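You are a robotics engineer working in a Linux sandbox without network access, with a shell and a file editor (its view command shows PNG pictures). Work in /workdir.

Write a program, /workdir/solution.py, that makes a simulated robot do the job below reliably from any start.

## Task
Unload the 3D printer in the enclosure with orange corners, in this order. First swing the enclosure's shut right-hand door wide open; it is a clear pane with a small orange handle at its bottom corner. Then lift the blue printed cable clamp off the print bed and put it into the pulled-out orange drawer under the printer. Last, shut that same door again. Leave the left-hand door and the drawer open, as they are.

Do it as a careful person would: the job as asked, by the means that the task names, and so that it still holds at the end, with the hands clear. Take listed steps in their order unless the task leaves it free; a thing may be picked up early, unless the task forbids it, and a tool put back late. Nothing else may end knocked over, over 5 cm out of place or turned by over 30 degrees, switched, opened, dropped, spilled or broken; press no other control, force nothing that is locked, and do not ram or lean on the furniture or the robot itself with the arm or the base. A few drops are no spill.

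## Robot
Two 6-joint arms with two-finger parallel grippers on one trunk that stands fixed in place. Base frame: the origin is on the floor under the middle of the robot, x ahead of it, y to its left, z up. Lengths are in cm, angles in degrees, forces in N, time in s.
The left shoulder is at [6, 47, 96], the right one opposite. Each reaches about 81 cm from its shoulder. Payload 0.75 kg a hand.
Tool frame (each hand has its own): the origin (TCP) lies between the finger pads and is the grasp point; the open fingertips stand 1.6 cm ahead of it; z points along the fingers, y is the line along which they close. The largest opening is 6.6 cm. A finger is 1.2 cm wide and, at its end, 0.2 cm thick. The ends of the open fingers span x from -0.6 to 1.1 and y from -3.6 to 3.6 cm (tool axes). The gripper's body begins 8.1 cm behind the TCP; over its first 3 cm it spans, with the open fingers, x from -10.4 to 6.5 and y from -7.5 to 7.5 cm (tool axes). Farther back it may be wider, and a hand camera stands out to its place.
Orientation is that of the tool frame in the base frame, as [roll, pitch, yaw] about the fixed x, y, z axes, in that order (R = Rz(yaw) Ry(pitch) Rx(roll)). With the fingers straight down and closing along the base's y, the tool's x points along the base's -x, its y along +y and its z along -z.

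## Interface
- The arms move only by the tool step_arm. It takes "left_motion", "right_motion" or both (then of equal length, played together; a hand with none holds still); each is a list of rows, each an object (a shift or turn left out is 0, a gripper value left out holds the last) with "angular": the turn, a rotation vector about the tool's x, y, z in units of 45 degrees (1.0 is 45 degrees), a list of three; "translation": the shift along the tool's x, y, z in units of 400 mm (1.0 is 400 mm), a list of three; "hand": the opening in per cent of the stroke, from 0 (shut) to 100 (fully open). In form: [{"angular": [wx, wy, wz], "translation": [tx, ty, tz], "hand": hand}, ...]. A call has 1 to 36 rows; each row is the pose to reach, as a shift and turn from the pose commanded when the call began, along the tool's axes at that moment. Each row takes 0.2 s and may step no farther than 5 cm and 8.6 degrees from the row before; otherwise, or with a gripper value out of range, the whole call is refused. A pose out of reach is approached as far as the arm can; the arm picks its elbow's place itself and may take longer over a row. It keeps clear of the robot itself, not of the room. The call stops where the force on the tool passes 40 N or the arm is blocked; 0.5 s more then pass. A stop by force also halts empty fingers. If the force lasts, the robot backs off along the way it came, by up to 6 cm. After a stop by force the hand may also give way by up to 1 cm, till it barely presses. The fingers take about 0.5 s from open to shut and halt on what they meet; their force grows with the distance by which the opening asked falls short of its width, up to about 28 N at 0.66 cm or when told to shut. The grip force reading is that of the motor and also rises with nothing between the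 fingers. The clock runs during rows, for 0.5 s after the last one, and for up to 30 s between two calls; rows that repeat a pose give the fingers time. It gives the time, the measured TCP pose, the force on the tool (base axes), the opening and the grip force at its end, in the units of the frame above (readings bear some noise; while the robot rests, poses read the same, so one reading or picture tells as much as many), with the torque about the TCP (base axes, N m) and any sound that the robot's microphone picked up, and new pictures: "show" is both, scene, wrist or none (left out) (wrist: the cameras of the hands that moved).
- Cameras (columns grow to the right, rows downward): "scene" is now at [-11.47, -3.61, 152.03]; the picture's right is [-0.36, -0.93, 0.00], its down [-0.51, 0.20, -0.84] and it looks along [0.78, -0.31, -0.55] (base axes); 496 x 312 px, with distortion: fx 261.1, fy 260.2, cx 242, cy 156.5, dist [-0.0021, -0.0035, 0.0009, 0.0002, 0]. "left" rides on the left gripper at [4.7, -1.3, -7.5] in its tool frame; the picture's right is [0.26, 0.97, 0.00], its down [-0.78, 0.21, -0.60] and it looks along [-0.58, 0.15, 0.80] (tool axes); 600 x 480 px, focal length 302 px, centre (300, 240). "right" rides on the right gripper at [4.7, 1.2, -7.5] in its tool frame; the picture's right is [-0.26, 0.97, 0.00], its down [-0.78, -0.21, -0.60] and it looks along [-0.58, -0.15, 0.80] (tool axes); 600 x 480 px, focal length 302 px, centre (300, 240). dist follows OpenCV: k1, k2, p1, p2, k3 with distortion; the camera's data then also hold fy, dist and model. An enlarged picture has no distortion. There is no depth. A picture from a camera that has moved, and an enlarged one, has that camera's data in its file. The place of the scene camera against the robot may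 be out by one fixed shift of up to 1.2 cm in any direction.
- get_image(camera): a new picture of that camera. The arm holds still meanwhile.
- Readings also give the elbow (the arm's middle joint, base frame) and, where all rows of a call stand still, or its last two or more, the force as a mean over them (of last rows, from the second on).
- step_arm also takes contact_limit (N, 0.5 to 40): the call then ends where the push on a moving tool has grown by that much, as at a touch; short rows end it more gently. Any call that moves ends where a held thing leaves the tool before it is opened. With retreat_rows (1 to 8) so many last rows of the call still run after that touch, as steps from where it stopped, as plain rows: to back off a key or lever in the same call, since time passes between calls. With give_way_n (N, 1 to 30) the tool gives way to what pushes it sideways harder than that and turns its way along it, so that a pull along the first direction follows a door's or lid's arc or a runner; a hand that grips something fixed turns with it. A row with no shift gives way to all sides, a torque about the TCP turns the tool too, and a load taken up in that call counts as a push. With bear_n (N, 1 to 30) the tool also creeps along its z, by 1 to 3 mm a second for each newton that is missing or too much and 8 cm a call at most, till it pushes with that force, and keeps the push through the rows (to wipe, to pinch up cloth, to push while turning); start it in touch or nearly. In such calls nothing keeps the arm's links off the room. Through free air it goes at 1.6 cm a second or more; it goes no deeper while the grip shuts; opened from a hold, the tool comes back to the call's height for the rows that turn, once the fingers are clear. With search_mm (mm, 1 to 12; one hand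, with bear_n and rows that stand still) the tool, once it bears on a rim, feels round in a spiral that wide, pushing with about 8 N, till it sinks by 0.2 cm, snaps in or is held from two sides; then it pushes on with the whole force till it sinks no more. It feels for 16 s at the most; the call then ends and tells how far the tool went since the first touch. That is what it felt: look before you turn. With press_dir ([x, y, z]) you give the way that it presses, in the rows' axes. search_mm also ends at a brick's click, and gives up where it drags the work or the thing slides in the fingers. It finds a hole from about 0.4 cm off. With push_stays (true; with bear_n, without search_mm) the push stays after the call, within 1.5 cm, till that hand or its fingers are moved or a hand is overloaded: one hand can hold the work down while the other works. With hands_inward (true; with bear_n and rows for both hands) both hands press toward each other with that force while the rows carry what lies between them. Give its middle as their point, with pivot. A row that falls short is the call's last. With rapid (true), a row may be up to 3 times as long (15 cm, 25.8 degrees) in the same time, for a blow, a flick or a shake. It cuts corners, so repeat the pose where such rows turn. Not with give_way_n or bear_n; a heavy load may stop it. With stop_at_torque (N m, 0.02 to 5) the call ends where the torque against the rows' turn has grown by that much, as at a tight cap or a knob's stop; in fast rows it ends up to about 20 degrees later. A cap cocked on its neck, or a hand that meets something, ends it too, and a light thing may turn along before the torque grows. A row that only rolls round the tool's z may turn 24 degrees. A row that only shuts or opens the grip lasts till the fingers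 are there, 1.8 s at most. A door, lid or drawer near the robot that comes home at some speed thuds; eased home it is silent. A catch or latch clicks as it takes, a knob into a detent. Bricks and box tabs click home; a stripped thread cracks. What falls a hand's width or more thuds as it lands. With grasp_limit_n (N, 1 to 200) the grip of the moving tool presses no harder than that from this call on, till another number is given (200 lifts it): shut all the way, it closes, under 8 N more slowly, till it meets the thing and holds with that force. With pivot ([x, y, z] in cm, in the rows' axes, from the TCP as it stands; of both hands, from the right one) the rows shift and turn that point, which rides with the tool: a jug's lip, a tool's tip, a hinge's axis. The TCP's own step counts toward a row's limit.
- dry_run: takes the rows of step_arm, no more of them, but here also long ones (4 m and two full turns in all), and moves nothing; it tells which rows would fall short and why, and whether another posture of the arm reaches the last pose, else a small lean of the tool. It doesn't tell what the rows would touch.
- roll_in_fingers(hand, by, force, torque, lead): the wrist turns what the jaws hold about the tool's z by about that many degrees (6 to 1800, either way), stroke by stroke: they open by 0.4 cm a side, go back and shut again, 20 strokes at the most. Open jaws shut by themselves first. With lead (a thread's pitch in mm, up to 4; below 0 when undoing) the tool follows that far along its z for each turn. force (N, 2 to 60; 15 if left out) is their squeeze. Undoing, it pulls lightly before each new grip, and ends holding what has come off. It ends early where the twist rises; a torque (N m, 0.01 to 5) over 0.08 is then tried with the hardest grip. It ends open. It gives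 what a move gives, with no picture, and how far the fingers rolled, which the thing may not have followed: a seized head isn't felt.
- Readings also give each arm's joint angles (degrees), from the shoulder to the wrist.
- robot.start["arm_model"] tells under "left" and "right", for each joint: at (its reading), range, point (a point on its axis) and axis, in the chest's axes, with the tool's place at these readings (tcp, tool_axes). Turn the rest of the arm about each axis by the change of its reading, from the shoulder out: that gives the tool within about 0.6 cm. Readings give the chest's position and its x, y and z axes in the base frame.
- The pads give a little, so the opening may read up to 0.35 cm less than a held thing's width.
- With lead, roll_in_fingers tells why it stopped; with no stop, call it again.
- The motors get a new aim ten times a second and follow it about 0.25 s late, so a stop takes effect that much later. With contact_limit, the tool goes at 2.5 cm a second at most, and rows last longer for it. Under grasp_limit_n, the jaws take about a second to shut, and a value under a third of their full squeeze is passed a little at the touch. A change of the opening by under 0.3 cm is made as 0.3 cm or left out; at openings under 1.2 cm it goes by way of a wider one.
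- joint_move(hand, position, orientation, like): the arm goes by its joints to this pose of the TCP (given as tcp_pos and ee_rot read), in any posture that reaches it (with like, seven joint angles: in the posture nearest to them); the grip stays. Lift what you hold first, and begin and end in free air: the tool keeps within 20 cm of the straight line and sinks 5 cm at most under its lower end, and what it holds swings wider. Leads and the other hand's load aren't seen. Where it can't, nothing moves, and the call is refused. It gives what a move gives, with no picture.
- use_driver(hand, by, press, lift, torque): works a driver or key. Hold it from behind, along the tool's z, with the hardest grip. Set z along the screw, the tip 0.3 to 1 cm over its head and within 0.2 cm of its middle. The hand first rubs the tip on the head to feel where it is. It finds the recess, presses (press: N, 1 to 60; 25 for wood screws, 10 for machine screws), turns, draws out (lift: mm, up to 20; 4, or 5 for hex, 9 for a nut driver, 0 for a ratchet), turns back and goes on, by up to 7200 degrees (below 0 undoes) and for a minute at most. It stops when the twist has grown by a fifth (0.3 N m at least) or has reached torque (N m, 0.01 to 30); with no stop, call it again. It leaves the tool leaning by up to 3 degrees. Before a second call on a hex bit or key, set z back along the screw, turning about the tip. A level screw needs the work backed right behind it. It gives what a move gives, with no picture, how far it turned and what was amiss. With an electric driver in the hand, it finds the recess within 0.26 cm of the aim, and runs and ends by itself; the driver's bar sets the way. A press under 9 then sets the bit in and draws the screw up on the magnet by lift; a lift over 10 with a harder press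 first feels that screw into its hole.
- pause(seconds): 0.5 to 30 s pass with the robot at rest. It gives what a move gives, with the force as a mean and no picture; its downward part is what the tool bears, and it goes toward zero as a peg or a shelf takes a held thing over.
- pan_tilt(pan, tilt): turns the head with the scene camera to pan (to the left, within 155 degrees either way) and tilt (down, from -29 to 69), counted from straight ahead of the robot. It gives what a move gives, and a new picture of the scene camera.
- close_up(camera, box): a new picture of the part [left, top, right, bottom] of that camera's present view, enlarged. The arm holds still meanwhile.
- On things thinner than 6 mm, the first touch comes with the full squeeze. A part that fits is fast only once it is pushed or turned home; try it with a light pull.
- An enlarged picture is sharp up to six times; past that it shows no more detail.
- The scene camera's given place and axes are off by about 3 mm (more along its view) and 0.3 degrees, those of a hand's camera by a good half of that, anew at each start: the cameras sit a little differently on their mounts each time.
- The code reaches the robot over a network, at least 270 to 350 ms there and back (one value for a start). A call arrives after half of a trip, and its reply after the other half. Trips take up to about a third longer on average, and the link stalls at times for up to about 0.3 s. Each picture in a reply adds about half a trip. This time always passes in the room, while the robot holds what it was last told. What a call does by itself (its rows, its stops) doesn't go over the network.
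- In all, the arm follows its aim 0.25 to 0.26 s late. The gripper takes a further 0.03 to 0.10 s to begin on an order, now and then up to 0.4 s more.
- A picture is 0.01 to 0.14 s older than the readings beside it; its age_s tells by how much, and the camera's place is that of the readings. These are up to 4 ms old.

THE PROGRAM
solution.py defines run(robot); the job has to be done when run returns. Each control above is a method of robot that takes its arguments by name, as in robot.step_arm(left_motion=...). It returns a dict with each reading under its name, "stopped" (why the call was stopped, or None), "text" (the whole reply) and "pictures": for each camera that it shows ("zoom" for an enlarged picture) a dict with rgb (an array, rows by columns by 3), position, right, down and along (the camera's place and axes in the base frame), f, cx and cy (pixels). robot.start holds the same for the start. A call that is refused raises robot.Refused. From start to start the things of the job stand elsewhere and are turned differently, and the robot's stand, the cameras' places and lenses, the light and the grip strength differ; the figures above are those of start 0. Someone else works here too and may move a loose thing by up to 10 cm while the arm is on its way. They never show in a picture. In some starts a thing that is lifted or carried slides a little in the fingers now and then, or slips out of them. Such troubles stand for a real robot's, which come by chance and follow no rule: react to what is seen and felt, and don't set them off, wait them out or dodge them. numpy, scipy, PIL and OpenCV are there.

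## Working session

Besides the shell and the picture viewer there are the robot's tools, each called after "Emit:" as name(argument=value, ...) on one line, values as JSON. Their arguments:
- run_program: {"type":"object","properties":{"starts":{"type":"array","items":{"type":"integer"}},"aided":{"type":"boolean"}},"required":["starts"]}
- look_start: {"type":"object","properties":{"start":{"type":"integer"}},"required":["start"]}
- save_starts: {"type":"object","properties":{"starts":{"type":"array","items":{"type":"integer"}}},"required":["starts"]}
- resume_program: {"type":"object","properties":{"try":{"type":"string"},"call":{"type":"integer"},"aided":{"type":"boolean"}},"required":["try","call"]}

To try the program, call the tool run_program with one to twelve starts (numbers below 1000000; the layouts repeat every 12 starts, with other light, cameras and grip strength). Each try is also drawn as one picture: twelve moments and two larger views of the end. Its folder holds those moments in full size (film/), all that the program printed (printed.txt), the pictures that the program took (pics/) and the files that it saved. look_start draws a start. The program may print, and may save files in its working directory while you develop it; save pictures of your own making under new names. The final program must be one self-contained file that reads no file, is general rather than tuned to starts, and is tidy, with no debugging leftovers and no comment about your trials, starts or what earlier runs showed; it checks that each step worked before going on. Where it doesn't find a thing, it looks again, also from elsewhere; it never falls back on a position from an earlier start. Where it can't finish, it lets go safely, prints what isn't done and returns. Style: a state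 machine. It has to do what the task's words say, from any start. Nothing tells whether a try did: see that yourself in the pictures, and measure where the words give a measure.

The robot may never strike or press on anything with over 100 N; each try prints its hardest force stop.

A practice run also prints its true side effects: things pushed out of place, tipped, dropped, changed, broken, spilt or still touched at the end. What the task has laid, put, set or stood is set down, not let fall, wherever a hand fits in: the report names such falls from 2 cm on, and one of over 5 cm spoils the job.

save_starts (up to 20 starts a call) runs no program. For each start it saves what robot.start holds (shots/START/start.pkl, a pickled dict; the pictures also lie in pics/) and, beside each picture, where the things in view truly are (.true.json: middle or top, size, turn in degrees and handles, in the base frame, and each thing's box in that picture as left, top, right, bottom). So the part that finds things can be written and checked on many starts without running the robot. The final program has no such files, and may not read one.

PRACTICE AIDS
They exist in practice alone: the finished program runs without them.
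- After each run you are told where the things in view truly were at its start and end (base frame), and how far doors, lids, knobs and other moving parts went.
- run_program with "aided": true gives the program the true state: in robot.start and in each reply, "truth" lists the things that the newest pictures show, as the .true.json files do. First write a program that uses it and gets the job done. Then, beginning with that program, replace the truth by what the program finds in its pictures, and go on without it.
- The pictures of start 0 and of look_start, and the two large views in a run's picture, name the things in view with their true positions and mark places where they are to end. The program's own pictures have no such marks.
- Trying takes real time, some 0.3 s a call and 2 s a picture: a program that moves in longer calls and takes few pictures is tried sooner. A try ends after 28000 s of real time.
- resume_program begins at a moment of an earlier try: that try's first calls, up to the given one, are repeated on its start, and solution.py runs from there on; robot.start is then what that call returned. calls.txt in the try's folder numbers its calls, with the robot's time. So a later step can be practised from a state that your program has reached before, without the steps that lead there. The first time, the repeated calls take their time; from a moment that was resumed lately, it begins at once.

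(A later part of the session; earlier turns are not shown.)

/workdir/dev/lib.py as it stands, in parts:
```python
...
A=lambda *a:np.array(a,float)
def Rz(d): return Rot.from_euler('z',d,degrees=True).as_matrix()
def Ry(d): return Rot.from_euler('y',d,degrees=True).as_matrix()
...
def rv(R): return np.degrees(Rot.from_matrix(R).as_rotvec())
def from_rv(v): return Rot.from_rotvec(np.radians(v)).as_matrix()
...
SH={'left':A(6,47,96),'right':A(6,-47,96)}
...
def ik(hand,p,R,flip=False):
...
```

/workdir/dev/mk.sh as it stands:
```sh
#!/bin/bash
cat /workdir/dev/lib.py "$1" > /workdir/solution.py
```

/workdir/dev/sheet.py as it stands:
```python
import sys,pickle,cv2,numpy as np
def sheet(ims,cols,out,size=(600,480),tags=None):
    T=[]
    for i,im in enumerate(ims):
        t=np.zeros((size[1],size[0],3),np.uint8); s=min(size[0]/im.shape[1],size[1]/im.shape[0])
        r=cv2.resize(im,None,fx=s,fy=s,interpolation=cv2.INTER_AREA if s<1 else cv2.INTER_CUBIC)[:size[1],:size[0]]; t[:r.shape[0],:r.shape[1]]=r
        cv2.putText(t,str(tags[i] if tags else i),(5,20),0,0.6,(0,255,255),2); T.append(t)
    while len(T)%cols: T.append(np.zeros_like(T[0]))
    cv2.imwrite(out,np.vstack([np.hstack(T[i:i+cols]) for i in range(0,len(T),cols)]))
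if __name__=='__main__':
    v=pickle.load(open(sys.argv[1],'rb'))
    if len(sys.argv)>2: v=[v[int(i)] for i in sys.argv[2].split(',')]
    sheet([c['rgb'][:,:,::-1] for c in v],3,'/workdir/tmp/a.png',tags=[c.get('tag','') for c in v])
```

```bash
cd /workdir/dev; cat > vis.py <<'E'
from lib import *
from scipy.spatial import ConvexHull
from scipy.ndimage import map_coordinates
DARK,ORANGE,TEAL,BLUE,HIDE=0,1,2,3,4
class Solid:
    def __init__(s,pts,colour=DARK,name=''):
        s.v=np.array(pts,float); s.colour=colour; s.name=name
        h=ConvexHull(s.v); s.facets=h.equations
        s.planes=np.unique(np.round(h.equations,5),axis=0)
        s.edges=np.array([(t[(k+1)%3],t[(k+2)%3],i,j) for i,t in enumerate(h.simplices) for k,j in enumerate(h.neighbors[i]) if i<j])
    def rim(s,eye):
        f=s.facets[:,:3]@eye+s.facets[:,3]>0
        return s.edges[f[s.edges[:,2]]!=f[s.edges[:,3]],:2]
    def hit(s,eye,d):
        den=d@s.planes[:,:3].T; den[np.abs(den)<1e-9]=1e-9
        t=-(s.planes[:,:3]@eye+s.planes[:,3])/den
        a=np.where(den<0,t,0).max(1); b=np.where(den>0,t,1e9).min(1)
        return np.where((a<b)&(b>0),np.maximum(a,0),np.inf)
def box(x0,x1,y0,y1,z0,z1): return np.array([(x,y,z) for x in(x0,x1) for y in(y0,y1) for z in(z0,z1)],float)
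class Cam:
    def __init__(s,pic,o=None,R=None):
        s.pic=pic; s.f=A(pic['f'],pic.get('fy',pic['f'])); s.c=A(pic['cx'],pic['cy']); s.size=A(*pic['rgb'].shape[1::-1])
        s.o=np.array(pic['position'],float) if o is None else o
        s.R=Rot.from_matrix(np.c_[pic['right'],pic['down'],pic['along']]).as_matrix() if R is None else R
    def proj(s,X):
        d=(X-s.o)@s.R; return d[...,:2]/np.maximum(d[...,2:],1e-3)*s.f+s.c
    def rays(s,uv): return np.c_[(uv-s.c)/s.f,np.ones(len(uv))]@s.R.T
def cast(solids,cam,uv):
    d=cam.rays(uv); t=np.stack([s.hit(cam.o,d) for s in solids]+[np.full(len(d),1e6)])
    return t.argmin(0),t.min(0)
def tints(rgb):
    r,g,b=cv2.GaussianBlur(rgb.astype(np.float32),(0,0),.8).transpose(2,0,1)
    lin=[0*r,r-1.3*g-.2*b,(g+b)/2-1.25*r,b-.5*g-1.0*r]
    m=np.maximum(np.maximum(r,g),b)+20
    return np.array(lin),np.array([np.clip((l/m-.1)/.15,0,1) for l in lin])
def outline(solids,cam,gap=6,side=2.5):
    out=[]
    for k,s in enumerate(solids):
        if s.colour==HIDE: continue
        for i,j in s.rim(cam.o):
            a,b=s.v[i],s.v[j]; za,zb=(a-cam.o)@cam.R[:,2],(b-cam.o)@cam.R[:,2]
            if max(za,zb)<2: continue
            n=int(min(80,np.linalg.norm(np.diff(cam.proj(np.array([a,b])),axis=0))/gap))+1
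            for t in (np.arange(n)+.5)/n:
                if za+(zb-za)*t>2: out.append((k,i,j,t))
    S=np.array(out); k,i,j=S[:,:3].astype(int).T; t=S[:,3:]
    a=np.array([solids[q].v[w] for q,w in zip(k,i)]); b=np.array([solids[q].v[w] for q,w in zip(k,j)])
    X=a+(b-a)*t; uv=cam.proj(X); e=cam.proj(X+(b-a)*1e-4)-uv; n=np.c_[e[:,1],-e[:,0]]; n/=np.linalg.norm(n,axis=1,keepdims=True)+1e-12
    mid=np.array([s.v.mean(0) for s in solids])[k]
    n*=-np.sign(((cam.proj(X+(mid-X)*1e-3)-uv)*n).sum(1))[:,None]
    ok=((uv>3)&(uv<cam.size-4)).all(1)
    k,i,j,t,X,uv,n=[q[ok] for q in (k,i,j,t,X,uv,n)]
    col=np.array([s.colour for s in solids]+[DARK])
    own,_=cast(solids,cam,uv-.3*n); ci=col[cast(solids,cam,uv-side*n)[0]]; co=col[cast(solids,cam,uv+side*n)[0]]
    ok=(own==k)&(ci==col[k])&(co!=ci)&(co!=HIDE)&(col[cast(solids,cam,uv+.3*n)[0]]==co)
    return dict(k=k[ok],i=i[ok],j=j[ok],t=t[ok],X=X[ok],uv=uv[ok],n=n[ok],ci=ci[ok],co=co[ok])
def match(o,lin,msk,reach):
    s=np.arange(-reach-3,reach+3.01,.5); p=o['uv'][:,None]+o['n'][:,None]*s[:,None]
    def look(M,c): return map_coordinates(M,[np.broadcast_to(c[:,None],p.shape[:2]),p[...,1],p[...,0]],order=1,mode='nearest')
    L=look(lin,o['ci'])-look(lin,o['co']); M=look(msk,o['ci'])-look(msk,o['co'])
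    step=(M[:,:-12]-M[:,12:]); g=(L[:,4:-8]-L[:,8:-4]); s=s[6:-6]
    score=np.where((step>.5)&(g>0),g*np.exp(-.5*(s/reach)**2),0); b=score.argmax(1); r=np.arange(len(b))
    w=score*(np.abs(s-s[b][:,None])<=1.5)*(score>.6*score[r,b][:,None])
    return (w@s)/(w.sum(1)+1e-9),score[r,b]>3
def finger_solids(p,R,w):
    out=[]
    for s in(-1,1):
        v=[(x,s*(w/2+y),z) for z,xs,ys in[(1.75,(-.7,1.2),(-.15,.5)),(-7.,(-2.2,2.3),(-.15,5.))] for x in xs for y in ys]
        out.append(Solid(np.array(v)@R.T+p,HIDE,'finger'))
    return out
def draw(solids,cam,scale=1,o=None):
    im=cv2.resize(cam.pic['rgb'][:,:,::-1],None,fx=scale,fy=scale,interpolation=cv2.INTER_CUBIC)
    o=outline(solids,cam,gap=3) if o is None else o
    for uv in o['uv']: cv2.circle(im,tuple(((uv+.5)*scale-.5).round().astype(int)),1,(255,255,0),-1)
    for s in solids:
        if s.colour==HIDE:
            for i,j in s.rim(cam.o):
                if min((s.v[[i,j]]-cam.o)@cam.R[:,2])>.3: cv2.line(im,*[tuple((q*scale).astype(int).tolist()) for q in cam.proj(s.v[[i,j]])],(255,0,255),1)
    return im
E
cat > model.py <<'E'
from vis import *
G0=dict(ly0=6.9,ly1=12.8,ls0=1.8,ls1=5.6,lo=-.2,dr=1.15,dh=.85,
 bx0=-.6,bx1=.5,by0=18.6,by1=21.8,bz0=.1,bz1=1.5,tz0=.3,tz1=.9,tx=-3.,ty0=20.4,ty1=21.7,ry0=19.1,
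 hx0=-.55,hx1=.5,hy0=-.5,hy1=4.8,hz0=.1,hz1=1.9,
 dx=-12.2,dy0=3.6,dy1=20.6,dz0=-10.2,dz1=-5.5,lip=-14.3,lz=-9.6,lin=.8,ey0=21.8,ey1=38.6,
 fx=.6,fz0=-5.1,fz1=-.2,cz0=-7.,cx=.5,cy0=-5.5,cy1=-.2,uz1=1.5,kr=.75)
def model(G,door=0):
    g=type('g',(),G); S=[]
    add=lambda p,c,n:S.append(Solid(p,c,n))
    N=A(-1,0,1)/2**.5; U=A(1,0,1)/2**.5; Y=A(0,1,0)
    add([A(s,y,s+g.lo)-N*h for s in(g.ls0,g.ls1) for y in(g.ly0,g.ly1) for h in(0,.02)],TEAL,'label')
    a=np.arange(12)*np.pi/6; ring=np.outer(np.cos(a),U)+np.outer(np.sin(a),Y)
    add(np.r_[A(3.7,28,3.5)+ring*g.dr,A(3.7,28,3.5)+ring*g.dr+N*g.dh],TEAL,'dial')
    add(np.r_[A(2.6,15.8,2.9)+ring*g.kr,A(2.6,15.8,2.9)+ring*g.kr-N*.3],ORANGE,'stop')
    R=Rz(door)
    add(box(g.bx0,g.bx1,g.by0,g.by1,g.bz0,g.bz1)@R.T,ORANGE,'block')
    add(np.array([(x,y,z) for x,y in[(g.bx0,g.ry0),(g.bx0,g.ty1),(g.tx,g.ty0),(g.tx,g.ty1)] for z in(g.tz0,g.tz1)])@R.T,ORANGE,'tab')
    add(box(g.hx0,g.hx1,g.hy0,g.hy1,g.hz0,g.hz1)@R.T,ORANGE,'hinge')
    for nm,dx,y0,y1 in[('drawer',0,g.dy0,g.dy1),('drawer2',13,g.ey0,g.ey1)]:
        add(box(g.dx+dx,g.dx+dx+22,y0,y1,g.dz0,g.dz1),ORANGE,nm)
        add([(x+dx,y,z) for x,ys in[(g.dx,(y0,y1)),(g.lip,(y0+g.lin,y1-g.lin))] for y in ys for z in(g.dz0,g.lz)],ORANGE,nm+'lip')
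    add(box(g.fx,55.6,-5.4,49.6,g.fz0,g.fz1),DARK,'table')
    add(box(g.cx,5.6,g.cy0,g.cy1,g.cz0,g.fz0),ORANGE,'leg')
    add(box(g.cx,5.6,44.2-g.cy1,44.2-g.cy0,g.cz0,g.fz0),ORANGE,'leg2')
    add(box(g.cx,5.6,g.cy0,g.cy1,g.fz1,g.uz1),ORANGE,'foot')
    add(box(g.cx+.15,5.5,g.cy0+.1,g.cy1-.1,-40,43),DARK,'post')
    add(box(g.cx+.15,5.5,44.2-g.cy1+.1,44.2-g.cy0-.1,-40,-5),DARK,'post2')
    add(box(4.8,29,6.9,32,6.3,6.5),DARK,'bed')
    return S
def coarse(solids,cam,msk,reach=80,cell=4):
    h,w=(cam.size[::-1]//cell).astype(int); m=reach//cell
    uv=(np.stack(np.meshgrid(np.arange(-m,w+m),np.arange(-m,h+m)),-1).reshape(-1,2)+.5)*cell-.5
    body=[s for s in solids if s.colour!=HIDE]; k,t=cast(body,cam,uv)
    col=np.array([s.colour for s in body]+[DARK])[k].reshape(h+2*m,w+2*m)
    hid=[s for s in solids if s.colour==HIDE]; see=(cast(hid,cam,uv)[0]==len(hid)).reshape(col.shape)[m:-m,m:-m]
    tot=0
    for c in set(s.colour for s in body)-{DARK}:
        T=(col==c).astype(np.float32); T-=cv2.GaussianBlur(T,(0,0),5)
        I=cv2.resize(msk[c][:h*cell,:w*cell],(w,h),interpolation=cv2.INTER_AREA)*see
        tot=tot+cv2.matchTemplate(T,I.astype(np.float32),cv2.TM_CCORR)
    v,u=np.unravel_index(tot.argmax(),tot.shape); return (m-A(u,v))*cell
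def fit(solids,cam,pivot,tool=None,st=1.5,sr=5,reach=80,verbose=False):
    lin,msk=tints(cam.pic['rgb']); o0,R0=cam.o.copy(),cam.R.copy(); x=np.zeros(6)
    def at(x):
        D=from_rv(x[3:]); return Cam(cam.pic,pivot+D@(o0-pivot)+x[:3],D@R0)
    def scene(x):
        if tool is None: return solids
        D=from_rv(x[3:]); return solids+finger_solids(pivot+D@(tool[0]-pivot)+x[:3],D@tool[1],tool[2])
    W=1/A(st,st,st,sr,sr,sr)
    def jac(X,x):
        u=at(x).proj(X); return u,np.stack([(at(x+d*1e-3).proj(X)-u)/1e-3 for d in np.eye(6)],-1)
    if reach:
        d=coarse(scene(x),cam,msk,reach); o=outline(scene(x),cam); u,J=jac(o['X'],x); J=J.reshape(-1,6); n=len(u)
        x=np.linalg.solve(J.T@J/n/25+np.diag(W**2),J.T@np.tile(d,n)/n/25)
    for r in (20,20,14,14,9,9,6,4,3):
        o=outline(scene(x),at(x)); d,ok=match(o,lin,msk,r); X,n=o['X'][ok],o['n'][ok]; tgt=o['uv'][ok]+n*d[ok,None]
        for it in range(4):
            u,J=jac(X,x); e=((tgt-u)*n).sum(1); J=np.einsum('ij,ijk->ik',n,J); s=max(r/4,1.); w=1/(1+(e/s)**2)**2/(s*s*8)
            H=(J.T*w)@J+np.diag(W**2); x=x+np.linalg.solve(H,J.T@(w*e)-W**2*x)
    return at(x),x,scene(x),(ok.mean(),len(ok),np.median(np.abs(e)),np.sqrt(np.diag(np.linalg.inv(H))))
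E
cat > g1.py <<'E'
from model import *
from sheet import sheet
import time
views=[]
for run in ['004_start3','005_start1']:
    for v in pickle.load(open(f'../runs/{run}/views.pkl','rb')):
        if 'P' in v and v['tag'] not in('s','z5','z6','z3'): v['tag']=run[2]+v['tag']; views.append(v)
for i,v in enumerate(pickle.load(open('../runs/003_start3/zooms.pkl','rb'))):
    if i in(1,4): v['P']=A(49.4,-19.6,93); v['tag']=f'3z{i}'; views.append(v)
S=model(G0); ims=[]; out=[]
for v in views:
    c=Cam(v); c.o=c.o-v['P']; t=time.time()
    tool=(v['p']-v['P'],v['R'],6.6) if 'p' in v else None
    c2,x,sc,q=fit(S,c,tool[0] if tool else A(0,15,0),tool,sr=5 if tool else .5)
    print(v['tag'],x,round(q[0],2),q[1],round(q[2],2),round(time.time()-t,1))
    ims.append(draw(sc,c2)); out.append((v,c2.o,c2.R,x,q))
pickle.dump(out,open('fits.pkl','wb'))
sel=[0,1,4,7,9,11,13,15,17]
sheet([ims[i] for i in sel],3,'../tmp/a.png',tags=[views[i]['tag'] for i in sel])
E
python3 g1.py
```

```text
4a [-0.59  0.69 -0.67  2.79 -0.06 -1.02] 0.94 260 0.75 0.3
4b [ 0.02  0.25 -0.44  3.59  1.78 -1.19] 0.86 209 0.29 0.2
4c [-0.19  0.1  -0.36  4.07  1.59 -0.47] 0.94 168 0.65 0.2
4d [ 0.5   0.35 -0.57  2.    2.94 -3.4 ] 0.96 171 0.75 0.2
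4e [ 0.32 -0.23 -1.28  2.5   0.66 -0.51] 0.79 145 0.33 0.2
4f [ 0.08 -0.05 -0.81  2.53  2.7  -1.42] 0.89 157 0.32 0.2
4g [ 0.79  0.33 -0.84  2.34  3.88 -0.74] 0.83 155 0.43 0.2
4h [ 0.2  -0.03 -0.7   2.78  1.7  -2.23] 0.89 149 0.36 0.2
4i [ 0.38 -0.56 -1.01  2.75  0.13 -1.25] 0.9 269 0.52 0.3
4j [ 0.26 -0.46 -0.73  2.84  0.72 -1.41] 0.84 262 0.72 0.3
5z1 [-0.79  0.75 -0.22 -0.09  0.03 -0.09] 0.94 252 0.67 0.2
5z2 [-0.96  0.42 -0.16  0.22 -0.16 -0.24] 0.83 236 0.61 0.2
5z4 [-0.96  0.67 -0.03  0.02 -0.04 -0.08] 0.96 180 0.55 0.2
5a [-0.78 -0.22  0.39 -1.7  -0.9  -2.36] 0.88 178 0.75 0.2
5b [-0.68 -0.26 -0.6  -1.22 -3.34 -2.45] 0.89 235 0.45 0.3
5c [-0.56  0.04  0.25 -3.58  0.2  -3.52] 0.87 177 0.28 0.3
5d [ 0.09  1.04  0.59 -0.31 -1.91 -1.66] 0.75 234 0.29 0.2
5e [-0.43  0.07 -0.14 -0.33 -2.77 -2.35] 0.76 229 0.7 0.3
5f [-1.07  0.11 -0.48  1.75  0.61 -0.58] 0.78 250 0.27 0.3
5g [-0.77  0.99 -0.4   1.9   2.42 -0.05] 0.87 242 0.28 0.2
5h [-0.89  0.49 -0.59  2.7   0.42  0.62] 0.79 239 0.36 0.2
5i [-0.93 -0.23  0.32  0.22 -1.98 -0.36] 0.98 93 0.29 0.2/workdir/dev/model.py:54: RuntimeWarning: invalid value encountered in divide
  x=np.linalg.solve(J.T@J/n/25+np.diag(W**2),J.T@np.tile(d,n)/n/25)
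Traceback (most recent call last):
  File "/workdir/dev/g1.py", line 14, in <module>
    c2,x,sc,q=fit(S,c,tool[0] if tool else A(0,15,0),tool,sr=5 if tool else .5)
              ~~~^^^^^^^^^^^^^^^^^^^^^^^^^^^^^^^^^^^^^^^^^^^^^^^^^^^^^^^^^^^^^^
  File "/workdir/dev/model.py", line 56, in fit
    o=outline(scene(x),at(x)); d,ok=match(o,lin,msk,r); X,n=o['X'][ok],o['n'][ok]; tgt=o['uv'][ok]+n*d[ok,None]
              ~~~~~^^^
  File "/workdir/dev/model.py", line 48, in scene
    D=from_rv(x[3:]); return solids+finger_solids(pivot+D@(tool[0]-pivot)+x[:3],D@tool[1],tool[2])
                                    ~~~~~~~~~~~~~^^^^^^^^^^^^^^^^^^^^^^^^^^^^^^^^^^^^^^^^^^^^^^^^^
  File "/workdir/dev/vis.py", line 69, in finger_solids
    out.append(Solid(np.array(v)@R.T+p,HIDE,'finger'))
               ~~~~~^^^^^^^^^^^^^^^^^^^^^^^^^^^^^^^^^
  File "/workdir/dev/vis.py", line 8, in __init__
    h=ConvexHull(s.v); s.facets=h.equations
  File "scipy/spatial/_qhull.pyx", line 2492, in scipy.spatial._qhull.ConvexHull.__init__
  File "scipy/spatial/_qhull.pyx", line 284, in scipy.spatial._qhull._Qhull.__init__
ValueError: Points cannot contain NaN
```

View /workdir/tmp/a.png

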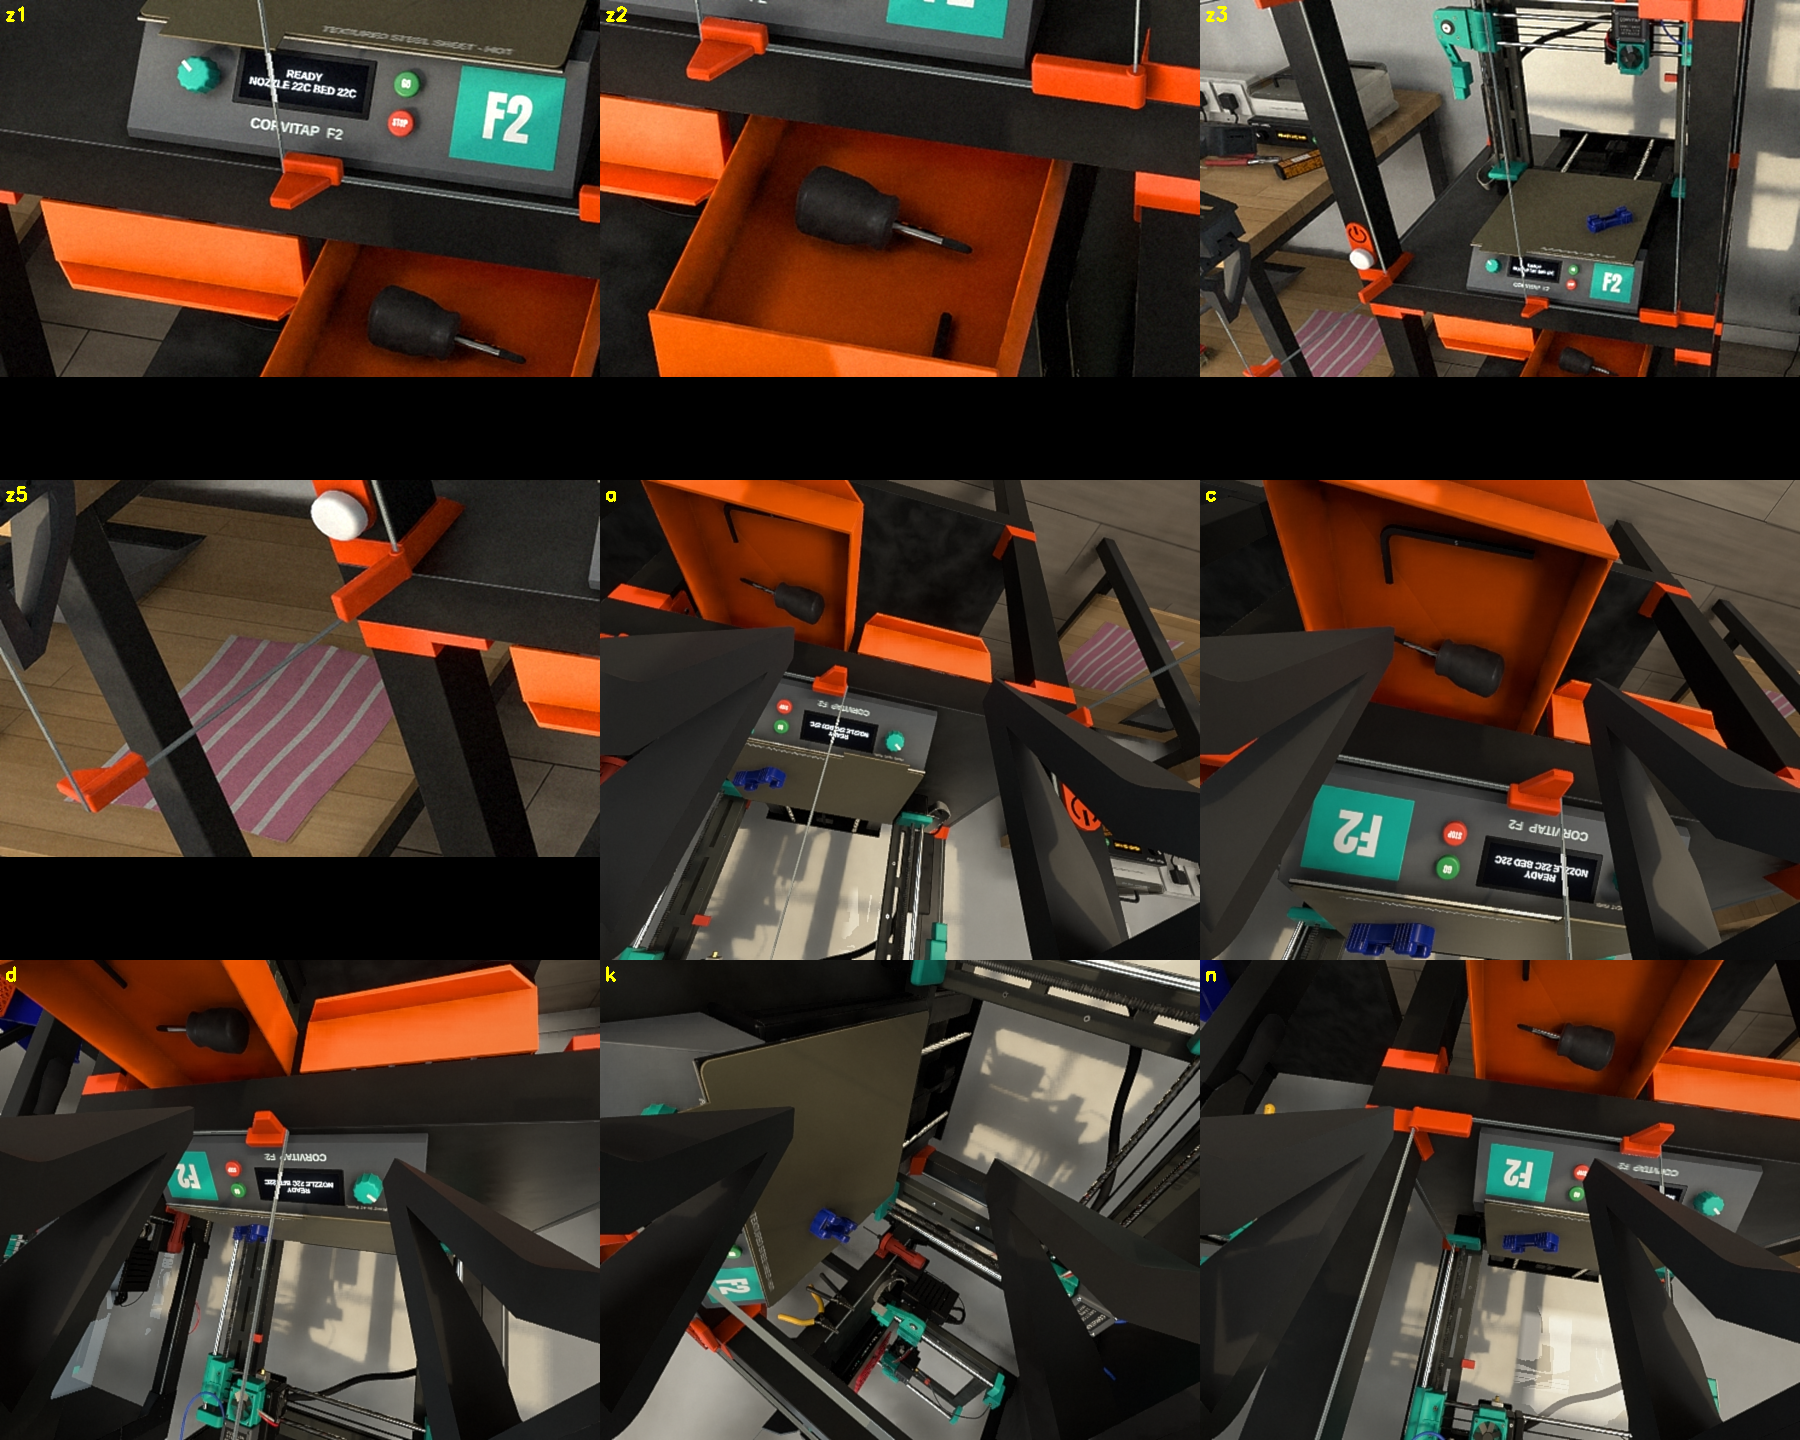

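```bash
cd /workdir/dev; sed -i "s/not in('s','z5','z6','z3')/not in('s','z5','z6','z3') and (run[2]+v['tag']) not in ('5j','5k','5l')/" g1.py; python3 g1.py | tail -4; cat > g2.py <<'E'
from model import *
from sheet import sheet
F=pickle.load(open('fits.pkl','rb'))
G=dict(G0); keys=list(G); cams=[Cam(v,o,R) for v,o,R,x,q in F]; T=[tints(v['rgb']) for v,*_ in F]
tools=[]
for (v,o,R,x,q) in F:
    c=Cam(v); tools.append((c.R.T@(v['p']-c.o),c.R.T@v['R']) if 'p' in v else None)
def scene(S,c,t): return S+(finger_solids(c.o+c.R@t[0],c.R@t[1],6.6) if t else [])
for r in (14,12,10,8,8,6,6,4,4,3,3,3):
    S=model(G); dS=[model({**G,k:G[k]+1e-3}) for k in keys]; nk=len(keys); N=nk+6*len(F); H=np.zeros((N,N)); b=np.zeros(N); med=[]
    for vi,c in enumerate(cams):
        o=outline(scene(S,c,tools[vi]),c,gap=4); d,ok=match(o,*T[vi],r); o={k:v[ok] for k,v in o.items()}; e=d[ok]
        def pts(M): return np.array([M[k].v[i]*(1-t)+M[k].v[j]*t for k,i,j,t in zip(o['k'],o['i'],o['j'],o['t'])])
        J=np.zeros((len(e),N))
        for a,M in enumerate(dS): J[:,a]=((c.proj(pts(M))-o['uv'])*o['n']).sum(1)/1e-3
        for a,dd in enumerate(np.eye(6)*1e-3): J[:,nk+6*vi+a]=((Cam(c.pic,c.o+dd[:3],from_rv(dd[3:])@c.R).proj(o['X'])-o['uv'])*o['n']).sum(1)/1e-3
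        s=max(r/3,.8); w=1/(1+(e/s)**2)**2/(s*s*4); H+=(J.T*w)@J; b+=J.T@(w*e); med.append(np.median(abs(e)))
        if tools[vi] is None:
            er=rv(c.R@Cam(c.pic).R.T)
            for a in range(3): i=nk+6*vi+3+a; H[i,i]+=1/.2**2; b[i]-=er[a]/.2**2
    for a,k in enumerate(keys):
        sg=.03 if k in('lo',) else .5; H[a,a]+=1/sg**2; b[a]+=(G0[k]-G[k])/sg**2
    H+=np.eye(N)*.01; x=np.linalg.solve(H,b)
    for a,k in enumerate(keys): G[k]+=x[a]
    for vi,c in enumerate(cams): d=x[nk+6*vi:nk+6*vi+6]; c.o=c.o+d[:3]; c.R=from_rv(d[3:])@c.R
    print(r,round(np.mean(med),3),end='; ')
sd=np.sqrt(np.diag(np.linalg.inv(H)))
print(', '.join(f'{k}={G[k]:.2f}'+(f'(±{sd[a]:.2f})' if sd[a]>.08 else '') for a,k in enumerate(keys)))
pickle.dump((G,[(c.pic,c.o,c.R) for c in cams]),open('ba.pkl','wb'))
for c,t in zip(cams,tools):
    v=c.pic; c0=Cam(v)
    if t: print(v['tag'],'dp',c.o+c.R@t[0]-(v['p']-v['P']),'rot base',rv(c.R@c0.R.T),'rot tool',v['R'].T@rv(c.R@c0.R.T))
    else: print(v['tag'],c.o-c0.o+v['P'],rv(c.R@c0.R.T))
S=model(G); sel=[0,4,9,11,15,19]
sheet([draw(scene(S,cams[i],tools[i]),cams[i]) for i in sel],3,'../tmp/a.png',tags=[cams[i].pic['tag'] for i in sel])
E
python3 g2.py
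```

```text
5m [-0.5  -0.29  0.17  0.39 -1.47 -2.1 ] 0.92 193 0.52 0.2
5n [-0.81 -0.21 -0.25 -0.78 -0.34 -3.17] 0.88 226 0.51 0.2
3z1 [-1.04  0.77 -0.16  0.15  0.02 -0.23] 0.76 232 0.51 0.2
3z4 [-0.78  0.67 -0.36  0.04  0.02 -0.03] 0.91 216 0.68 0.2
14 0.901; 12 0.573; 10 0.436; 8 0.389; 8 0.381; 6 0.348; 6 0.331; 4 0.279; 4 0.275; 3 0.255; 3 0.247; 3 0.246; ly0=6.92, ly1=12.88, ls0=1.78, ls1=5.48, lo=-0.23, dr=1.03, dh=1.22, bx0=-0.47, bx1=0.24, by0=18.59, by1=21.79, bz0=0.39, bz1=1.76, tz0=0.43, tz1=1.05, tx=-2.87, ty0=20.54, ty1=21.73, ry0=18.96, hx0=-0.54, hx1=0.24, hy0=-0.41(±0.10), hy1=5.02, hz0=0.34, hz1=2.32, dx=-12.75, dy0=4.00, dy1=20.58, dz0=-10.05, dz1=-5.58, lip=-14.75, lz=-10.05(±0.18), lin=1.28, ey0=21.90, ey1=38.34, fx=0.49, fz0=-4.88, fz1=-0.02, cz0=-7.42, cx=0.54, cy0=-5.38(±0.08), cy1=-0.01, uz1=1.63(±0.18), kr=0.77
4a dp [ 0.1   0.43 -0.08] rot base [ 3.47  2.22 -0.87] rot tool [-2.57  2.24  2.48]
4b dp [ 0.24  0.23 -0.12] rot base [ 3.54  2.86 -1.12] rot tool [-1.38  2.84  3.46]
4c dp [ 0.23  0.06 -0.23] rot base [ 3.88  2.64 -0.93] rot tool [-1.44  2.65  3.71]
4d dp [ 0.14  0.06 -0.33] rot base [ 3.02  3.64 -1.48] rot tool [-2.2   2.22  3.84]
4e dp [ 0.1   0.05 -0.58] rot base [ 2.52  3.6  -1.76] rot tool [-2.87  0.72  3.7 ]
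4f dp [ 0.12  0.04 -0.59] rot base [ 2.76  3.74 -1.74] rot tool [-2.91  0.73  3.95]
4g dp [ 0.15  0.07 -0.59] rot base [ 2.48  3.61 -1.59] rot tool [-2.88  0.56  3.62]
4h dp [ 0.32 -0.13 -0.15] rot base [ 2.77  3.58 -1.75] rot tool [0.61 2.8  3.93]
4i dp [ 0.42 -0.48 -0.15] rot base [ 2.77  3.89 -1.79] rot tool [2.89 1.24 4.01]
4j dp [ 0.39 -0.47 -0.16] rot base [ 2.95  3.81 -1.5 ] rot tool [2.65 1.32 4.08]
5z1 [-0.84  0.79 -0.16] [ 0.08  0.03 -0.07]
5z2 [-0.76  0.78 -0.34] [ 0.15 -0.01 -0.07]
5z4 [-1.09  0.72 -0.04] [ 0.1  -0.03 -0.1 ]
5a dp [-0.33 -0.31  0.08] rot base [-1.18 -0.85 -2.81] rot tool [ 2.08 -0.83  2.23]
5b dp [-0.32 -0.26  0.12] rot base [-1.27 -0.83 -2.39] rot tool [ 1.89 -1.02  1.85]
5c dp [-0.36 -0.29  0.05] rot base [-1.67 -0.29 -2.14] rot tool [ 2.02 -0.29  1.82]
5d dp [0.08 0.4  0.51] rot base [ 0.67 -2.45 -0.47] rot tool [-1.09 -1.78  1.53]
5e dp [-0.34 -0.08  0.35] rot base [-0.06 -0.54 -1.45] rot tool [ 0.96 -0.54  1.08]
5f dp [-0.91  0.16 -0.26] rot base [ 1.48  1.66 -0.69] rot tool [ 1.99 -0.06  1.21]
5g dp [-0.65  0.63 -0.45] rot base [2.65 1.78 1.  ] rot tool [2.39 1.5  1.79]
5h dp [-0.73  0.57 -0.36] rot base [2.39 1.5  0.49] rot tool [2.2  1.17 1.41]
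5i dp [-0.38 -0.09  0.47] rot base [ 0.56 -1.08 -1.4 ] rot tool [ 0.74 -0.98  1.39]
5m dp [-0.22 -0.17  0.44] rot base [ 0.09 -0.69 -2.15] rot tool [ 1.44 -0.66  1.62]
5n dp [-0.56 -0.39 -0.03] rot base [-0.71  0.2  -2.61] rot tool [2.   0.08 1.83]
3z1 [-0.74  0.76 -0.12] [ 0.08  0.11 -0.06]
3z4 [-0.79  0.71 -0.31] [ 0.06 -0.   -0.  ]
```

View /workdir/tmp/a.png

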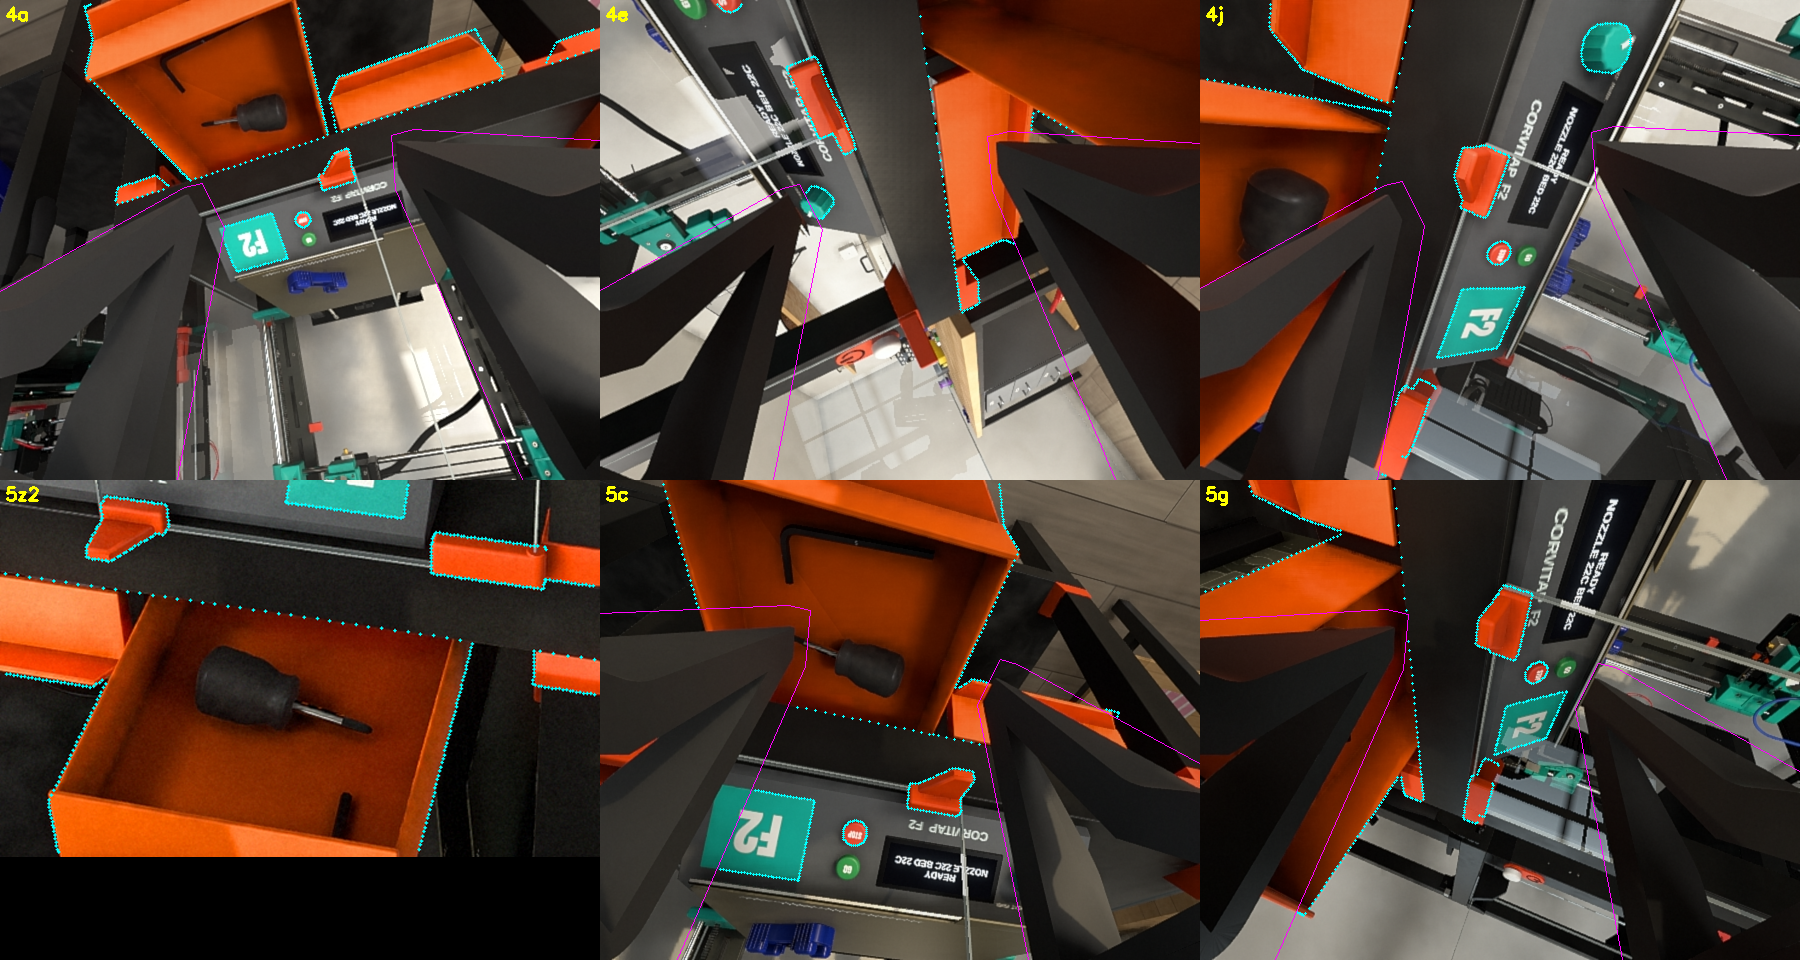

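```bash
cd /workdir
cd dev; cat > g3.py <<'E'
from model import *
from scipy.optimize import least_squares
G,C=pickle.load(open('ba.pkl','rb'))
def fk(h,q):
    R1=Rz(q[0]); R2=R1@Ry(q[1]); R3=R2@Ry(q[2]); R=R3@Rz(q[3])@Ry(q[4])@Rz(q[5])
    return SH[h]+R2@A(5.955,0,30)+R3@A(0,0,30)+R@A(0,0,19.97),R
for run,h in(('4','right'),('5','left')):
    D=[]
    for v,o,R in C:
        if v['tag'][0]==run and 'p' in v:
            c=Cam(v); D.append((ik(h,v['p'],v['R']),o+R@c.R.T@(v['p']-c.o)+v['P'],R@c.R.T@v['R']))
    for name,sg in(('off',[3]*6+[1e-3]*3+[1e-3]*3+[.1]*3),('off+tool',[3]*6+[.3]*3+[.3]*3+[.1]*3),('off+tool+base',[3]*6+[1]*3+[2]*3+[1]*3)):
        def res(x,raw=False):
            out=[]
            for q,p,R in D:
                pp,RR=fk(h,q+x[:6]); pp=pp+RR@x[6:9]+x[12:15]; RR=RR@from_rv(x[9:12]); out.append(np.r_[pp-p,rv(RR@R.T)])
            if raw: return np.array(out)
            return np.r_[(np.array(out)/A(.1,.1,.1,.3,.3,.3)).ravel(),x/sg]
        x=least_squares(res,np.zeros(15)).x; print(run,name,x,'rms',res(x,True).std(0))
E
python3 g3.py; cat > g4.py <<'E'
from model import *
from sheet import sheet
G,C=pickle.load(open('ba.pkl','rb')); C={v['tag']:Cam(v,o,R) for v,o,R in C}
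V={v['tag']:v for v in pickle.load(open('../runs/005_start1/views.pkl','rb'))}
def zc(t):
    c=Cam(V[t]); c.o=C['5z1'].o; c.R=C['5z1'].R; return c
B=[box(23,31,8.8,14.8,27,39),box(27,36,-.5,43,28,37),box(29,38,.5,7,0,43),box(29,38,32,38.5,0,43),box(.6,55.6,-5.4,49.6,43.3,48.3),box(5,60,-83,-28,-1,3.8),box(5,10,-33,-28,3.8,56),box(0,-22,-.2,.2,0,52)@Rz(-9).T+A(4.6,-33,3.9),box(2,6,5.5,32,0,5.5)]
ims=[]
for c in [C['4h'],C['4e'],zc('z6'),zc('s'),C['5d'],C['4a']]:
    sc=600/c.size[0]; im=cv2.resize(c.pic['rgb'][:,:,::-1],None,fx=sc,fy=sc); im=(255*(im/255.)**.7).astype(np.uint8)
    for n,b in enumerate(B):
        for i in range(8):
            for j in range(i):
                if bin(i^j).count('1')==1 and min((b[[i,j]]-c.o)@c.R[:,2])>1: cv2.line(im,*[tuple((q*sc).astype(int).tolist()) for q in c.proj(b[[i,j]])],[(0,255,255),(255,0,255),(255,255,0)][min(n,2)],1)
    ims.append(im)
sheet(ims,3,'../tmp/a.png')
E
python3 g4.py
```

```text
4 off [-0.74 -0.37 -0.01  2.96 -1.67  1.53 -0.    0.    0.    0.    0.    0.   -0.    0.17  0.14] rms [0.16 0.25 0.19 0.13 0.13 0.15]
4 off+tool [-0.44 -0.75  0.54  3.04 -1.43  1.72 -0.4   0.1   0.33 -0.03  0.13  0.02 -0.05  0.08  0.08] rms [0.05 0.1  0.06 0.16 0.16 0.18]
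4 off+tool+base [-0.84 -0.04 -0.05  2.91 -1.78  1.19 -0.41  0.1   0.69 -0.02  0.14  0.53 -0.76 -0.06  0.59] rms [0.06 0.08 0.04 0.1  0.13 0.21]
5 off [ 0.42 -0.41  0.55 -1.59 -1.72  3.01 -0.    0.   -0.    0.    0.    0.   -0.34  0.05  0.19] rms [0.08 0.11 0.11 0.17 0.2  0.17]
5 off+tool [ 0.28 -0.38  0.54 -1.67 -2.13  2.94  0.1   0.27 -0.12 -0.24  0.39  0.03 -0.3  -0.03  0.09] rms [0.06 0.04 0.1  0.12 0.18 0.12]
5 off+tool+base [ 0.51  0.12  0.07 -1.63 -2.14  2.15  0.02  0.24  0.22 -0.17  0.37  0.95 -0.84  0.05  0.3 ] rms [0.04 0.02 0.03 0.09 0.17 0.12]
```

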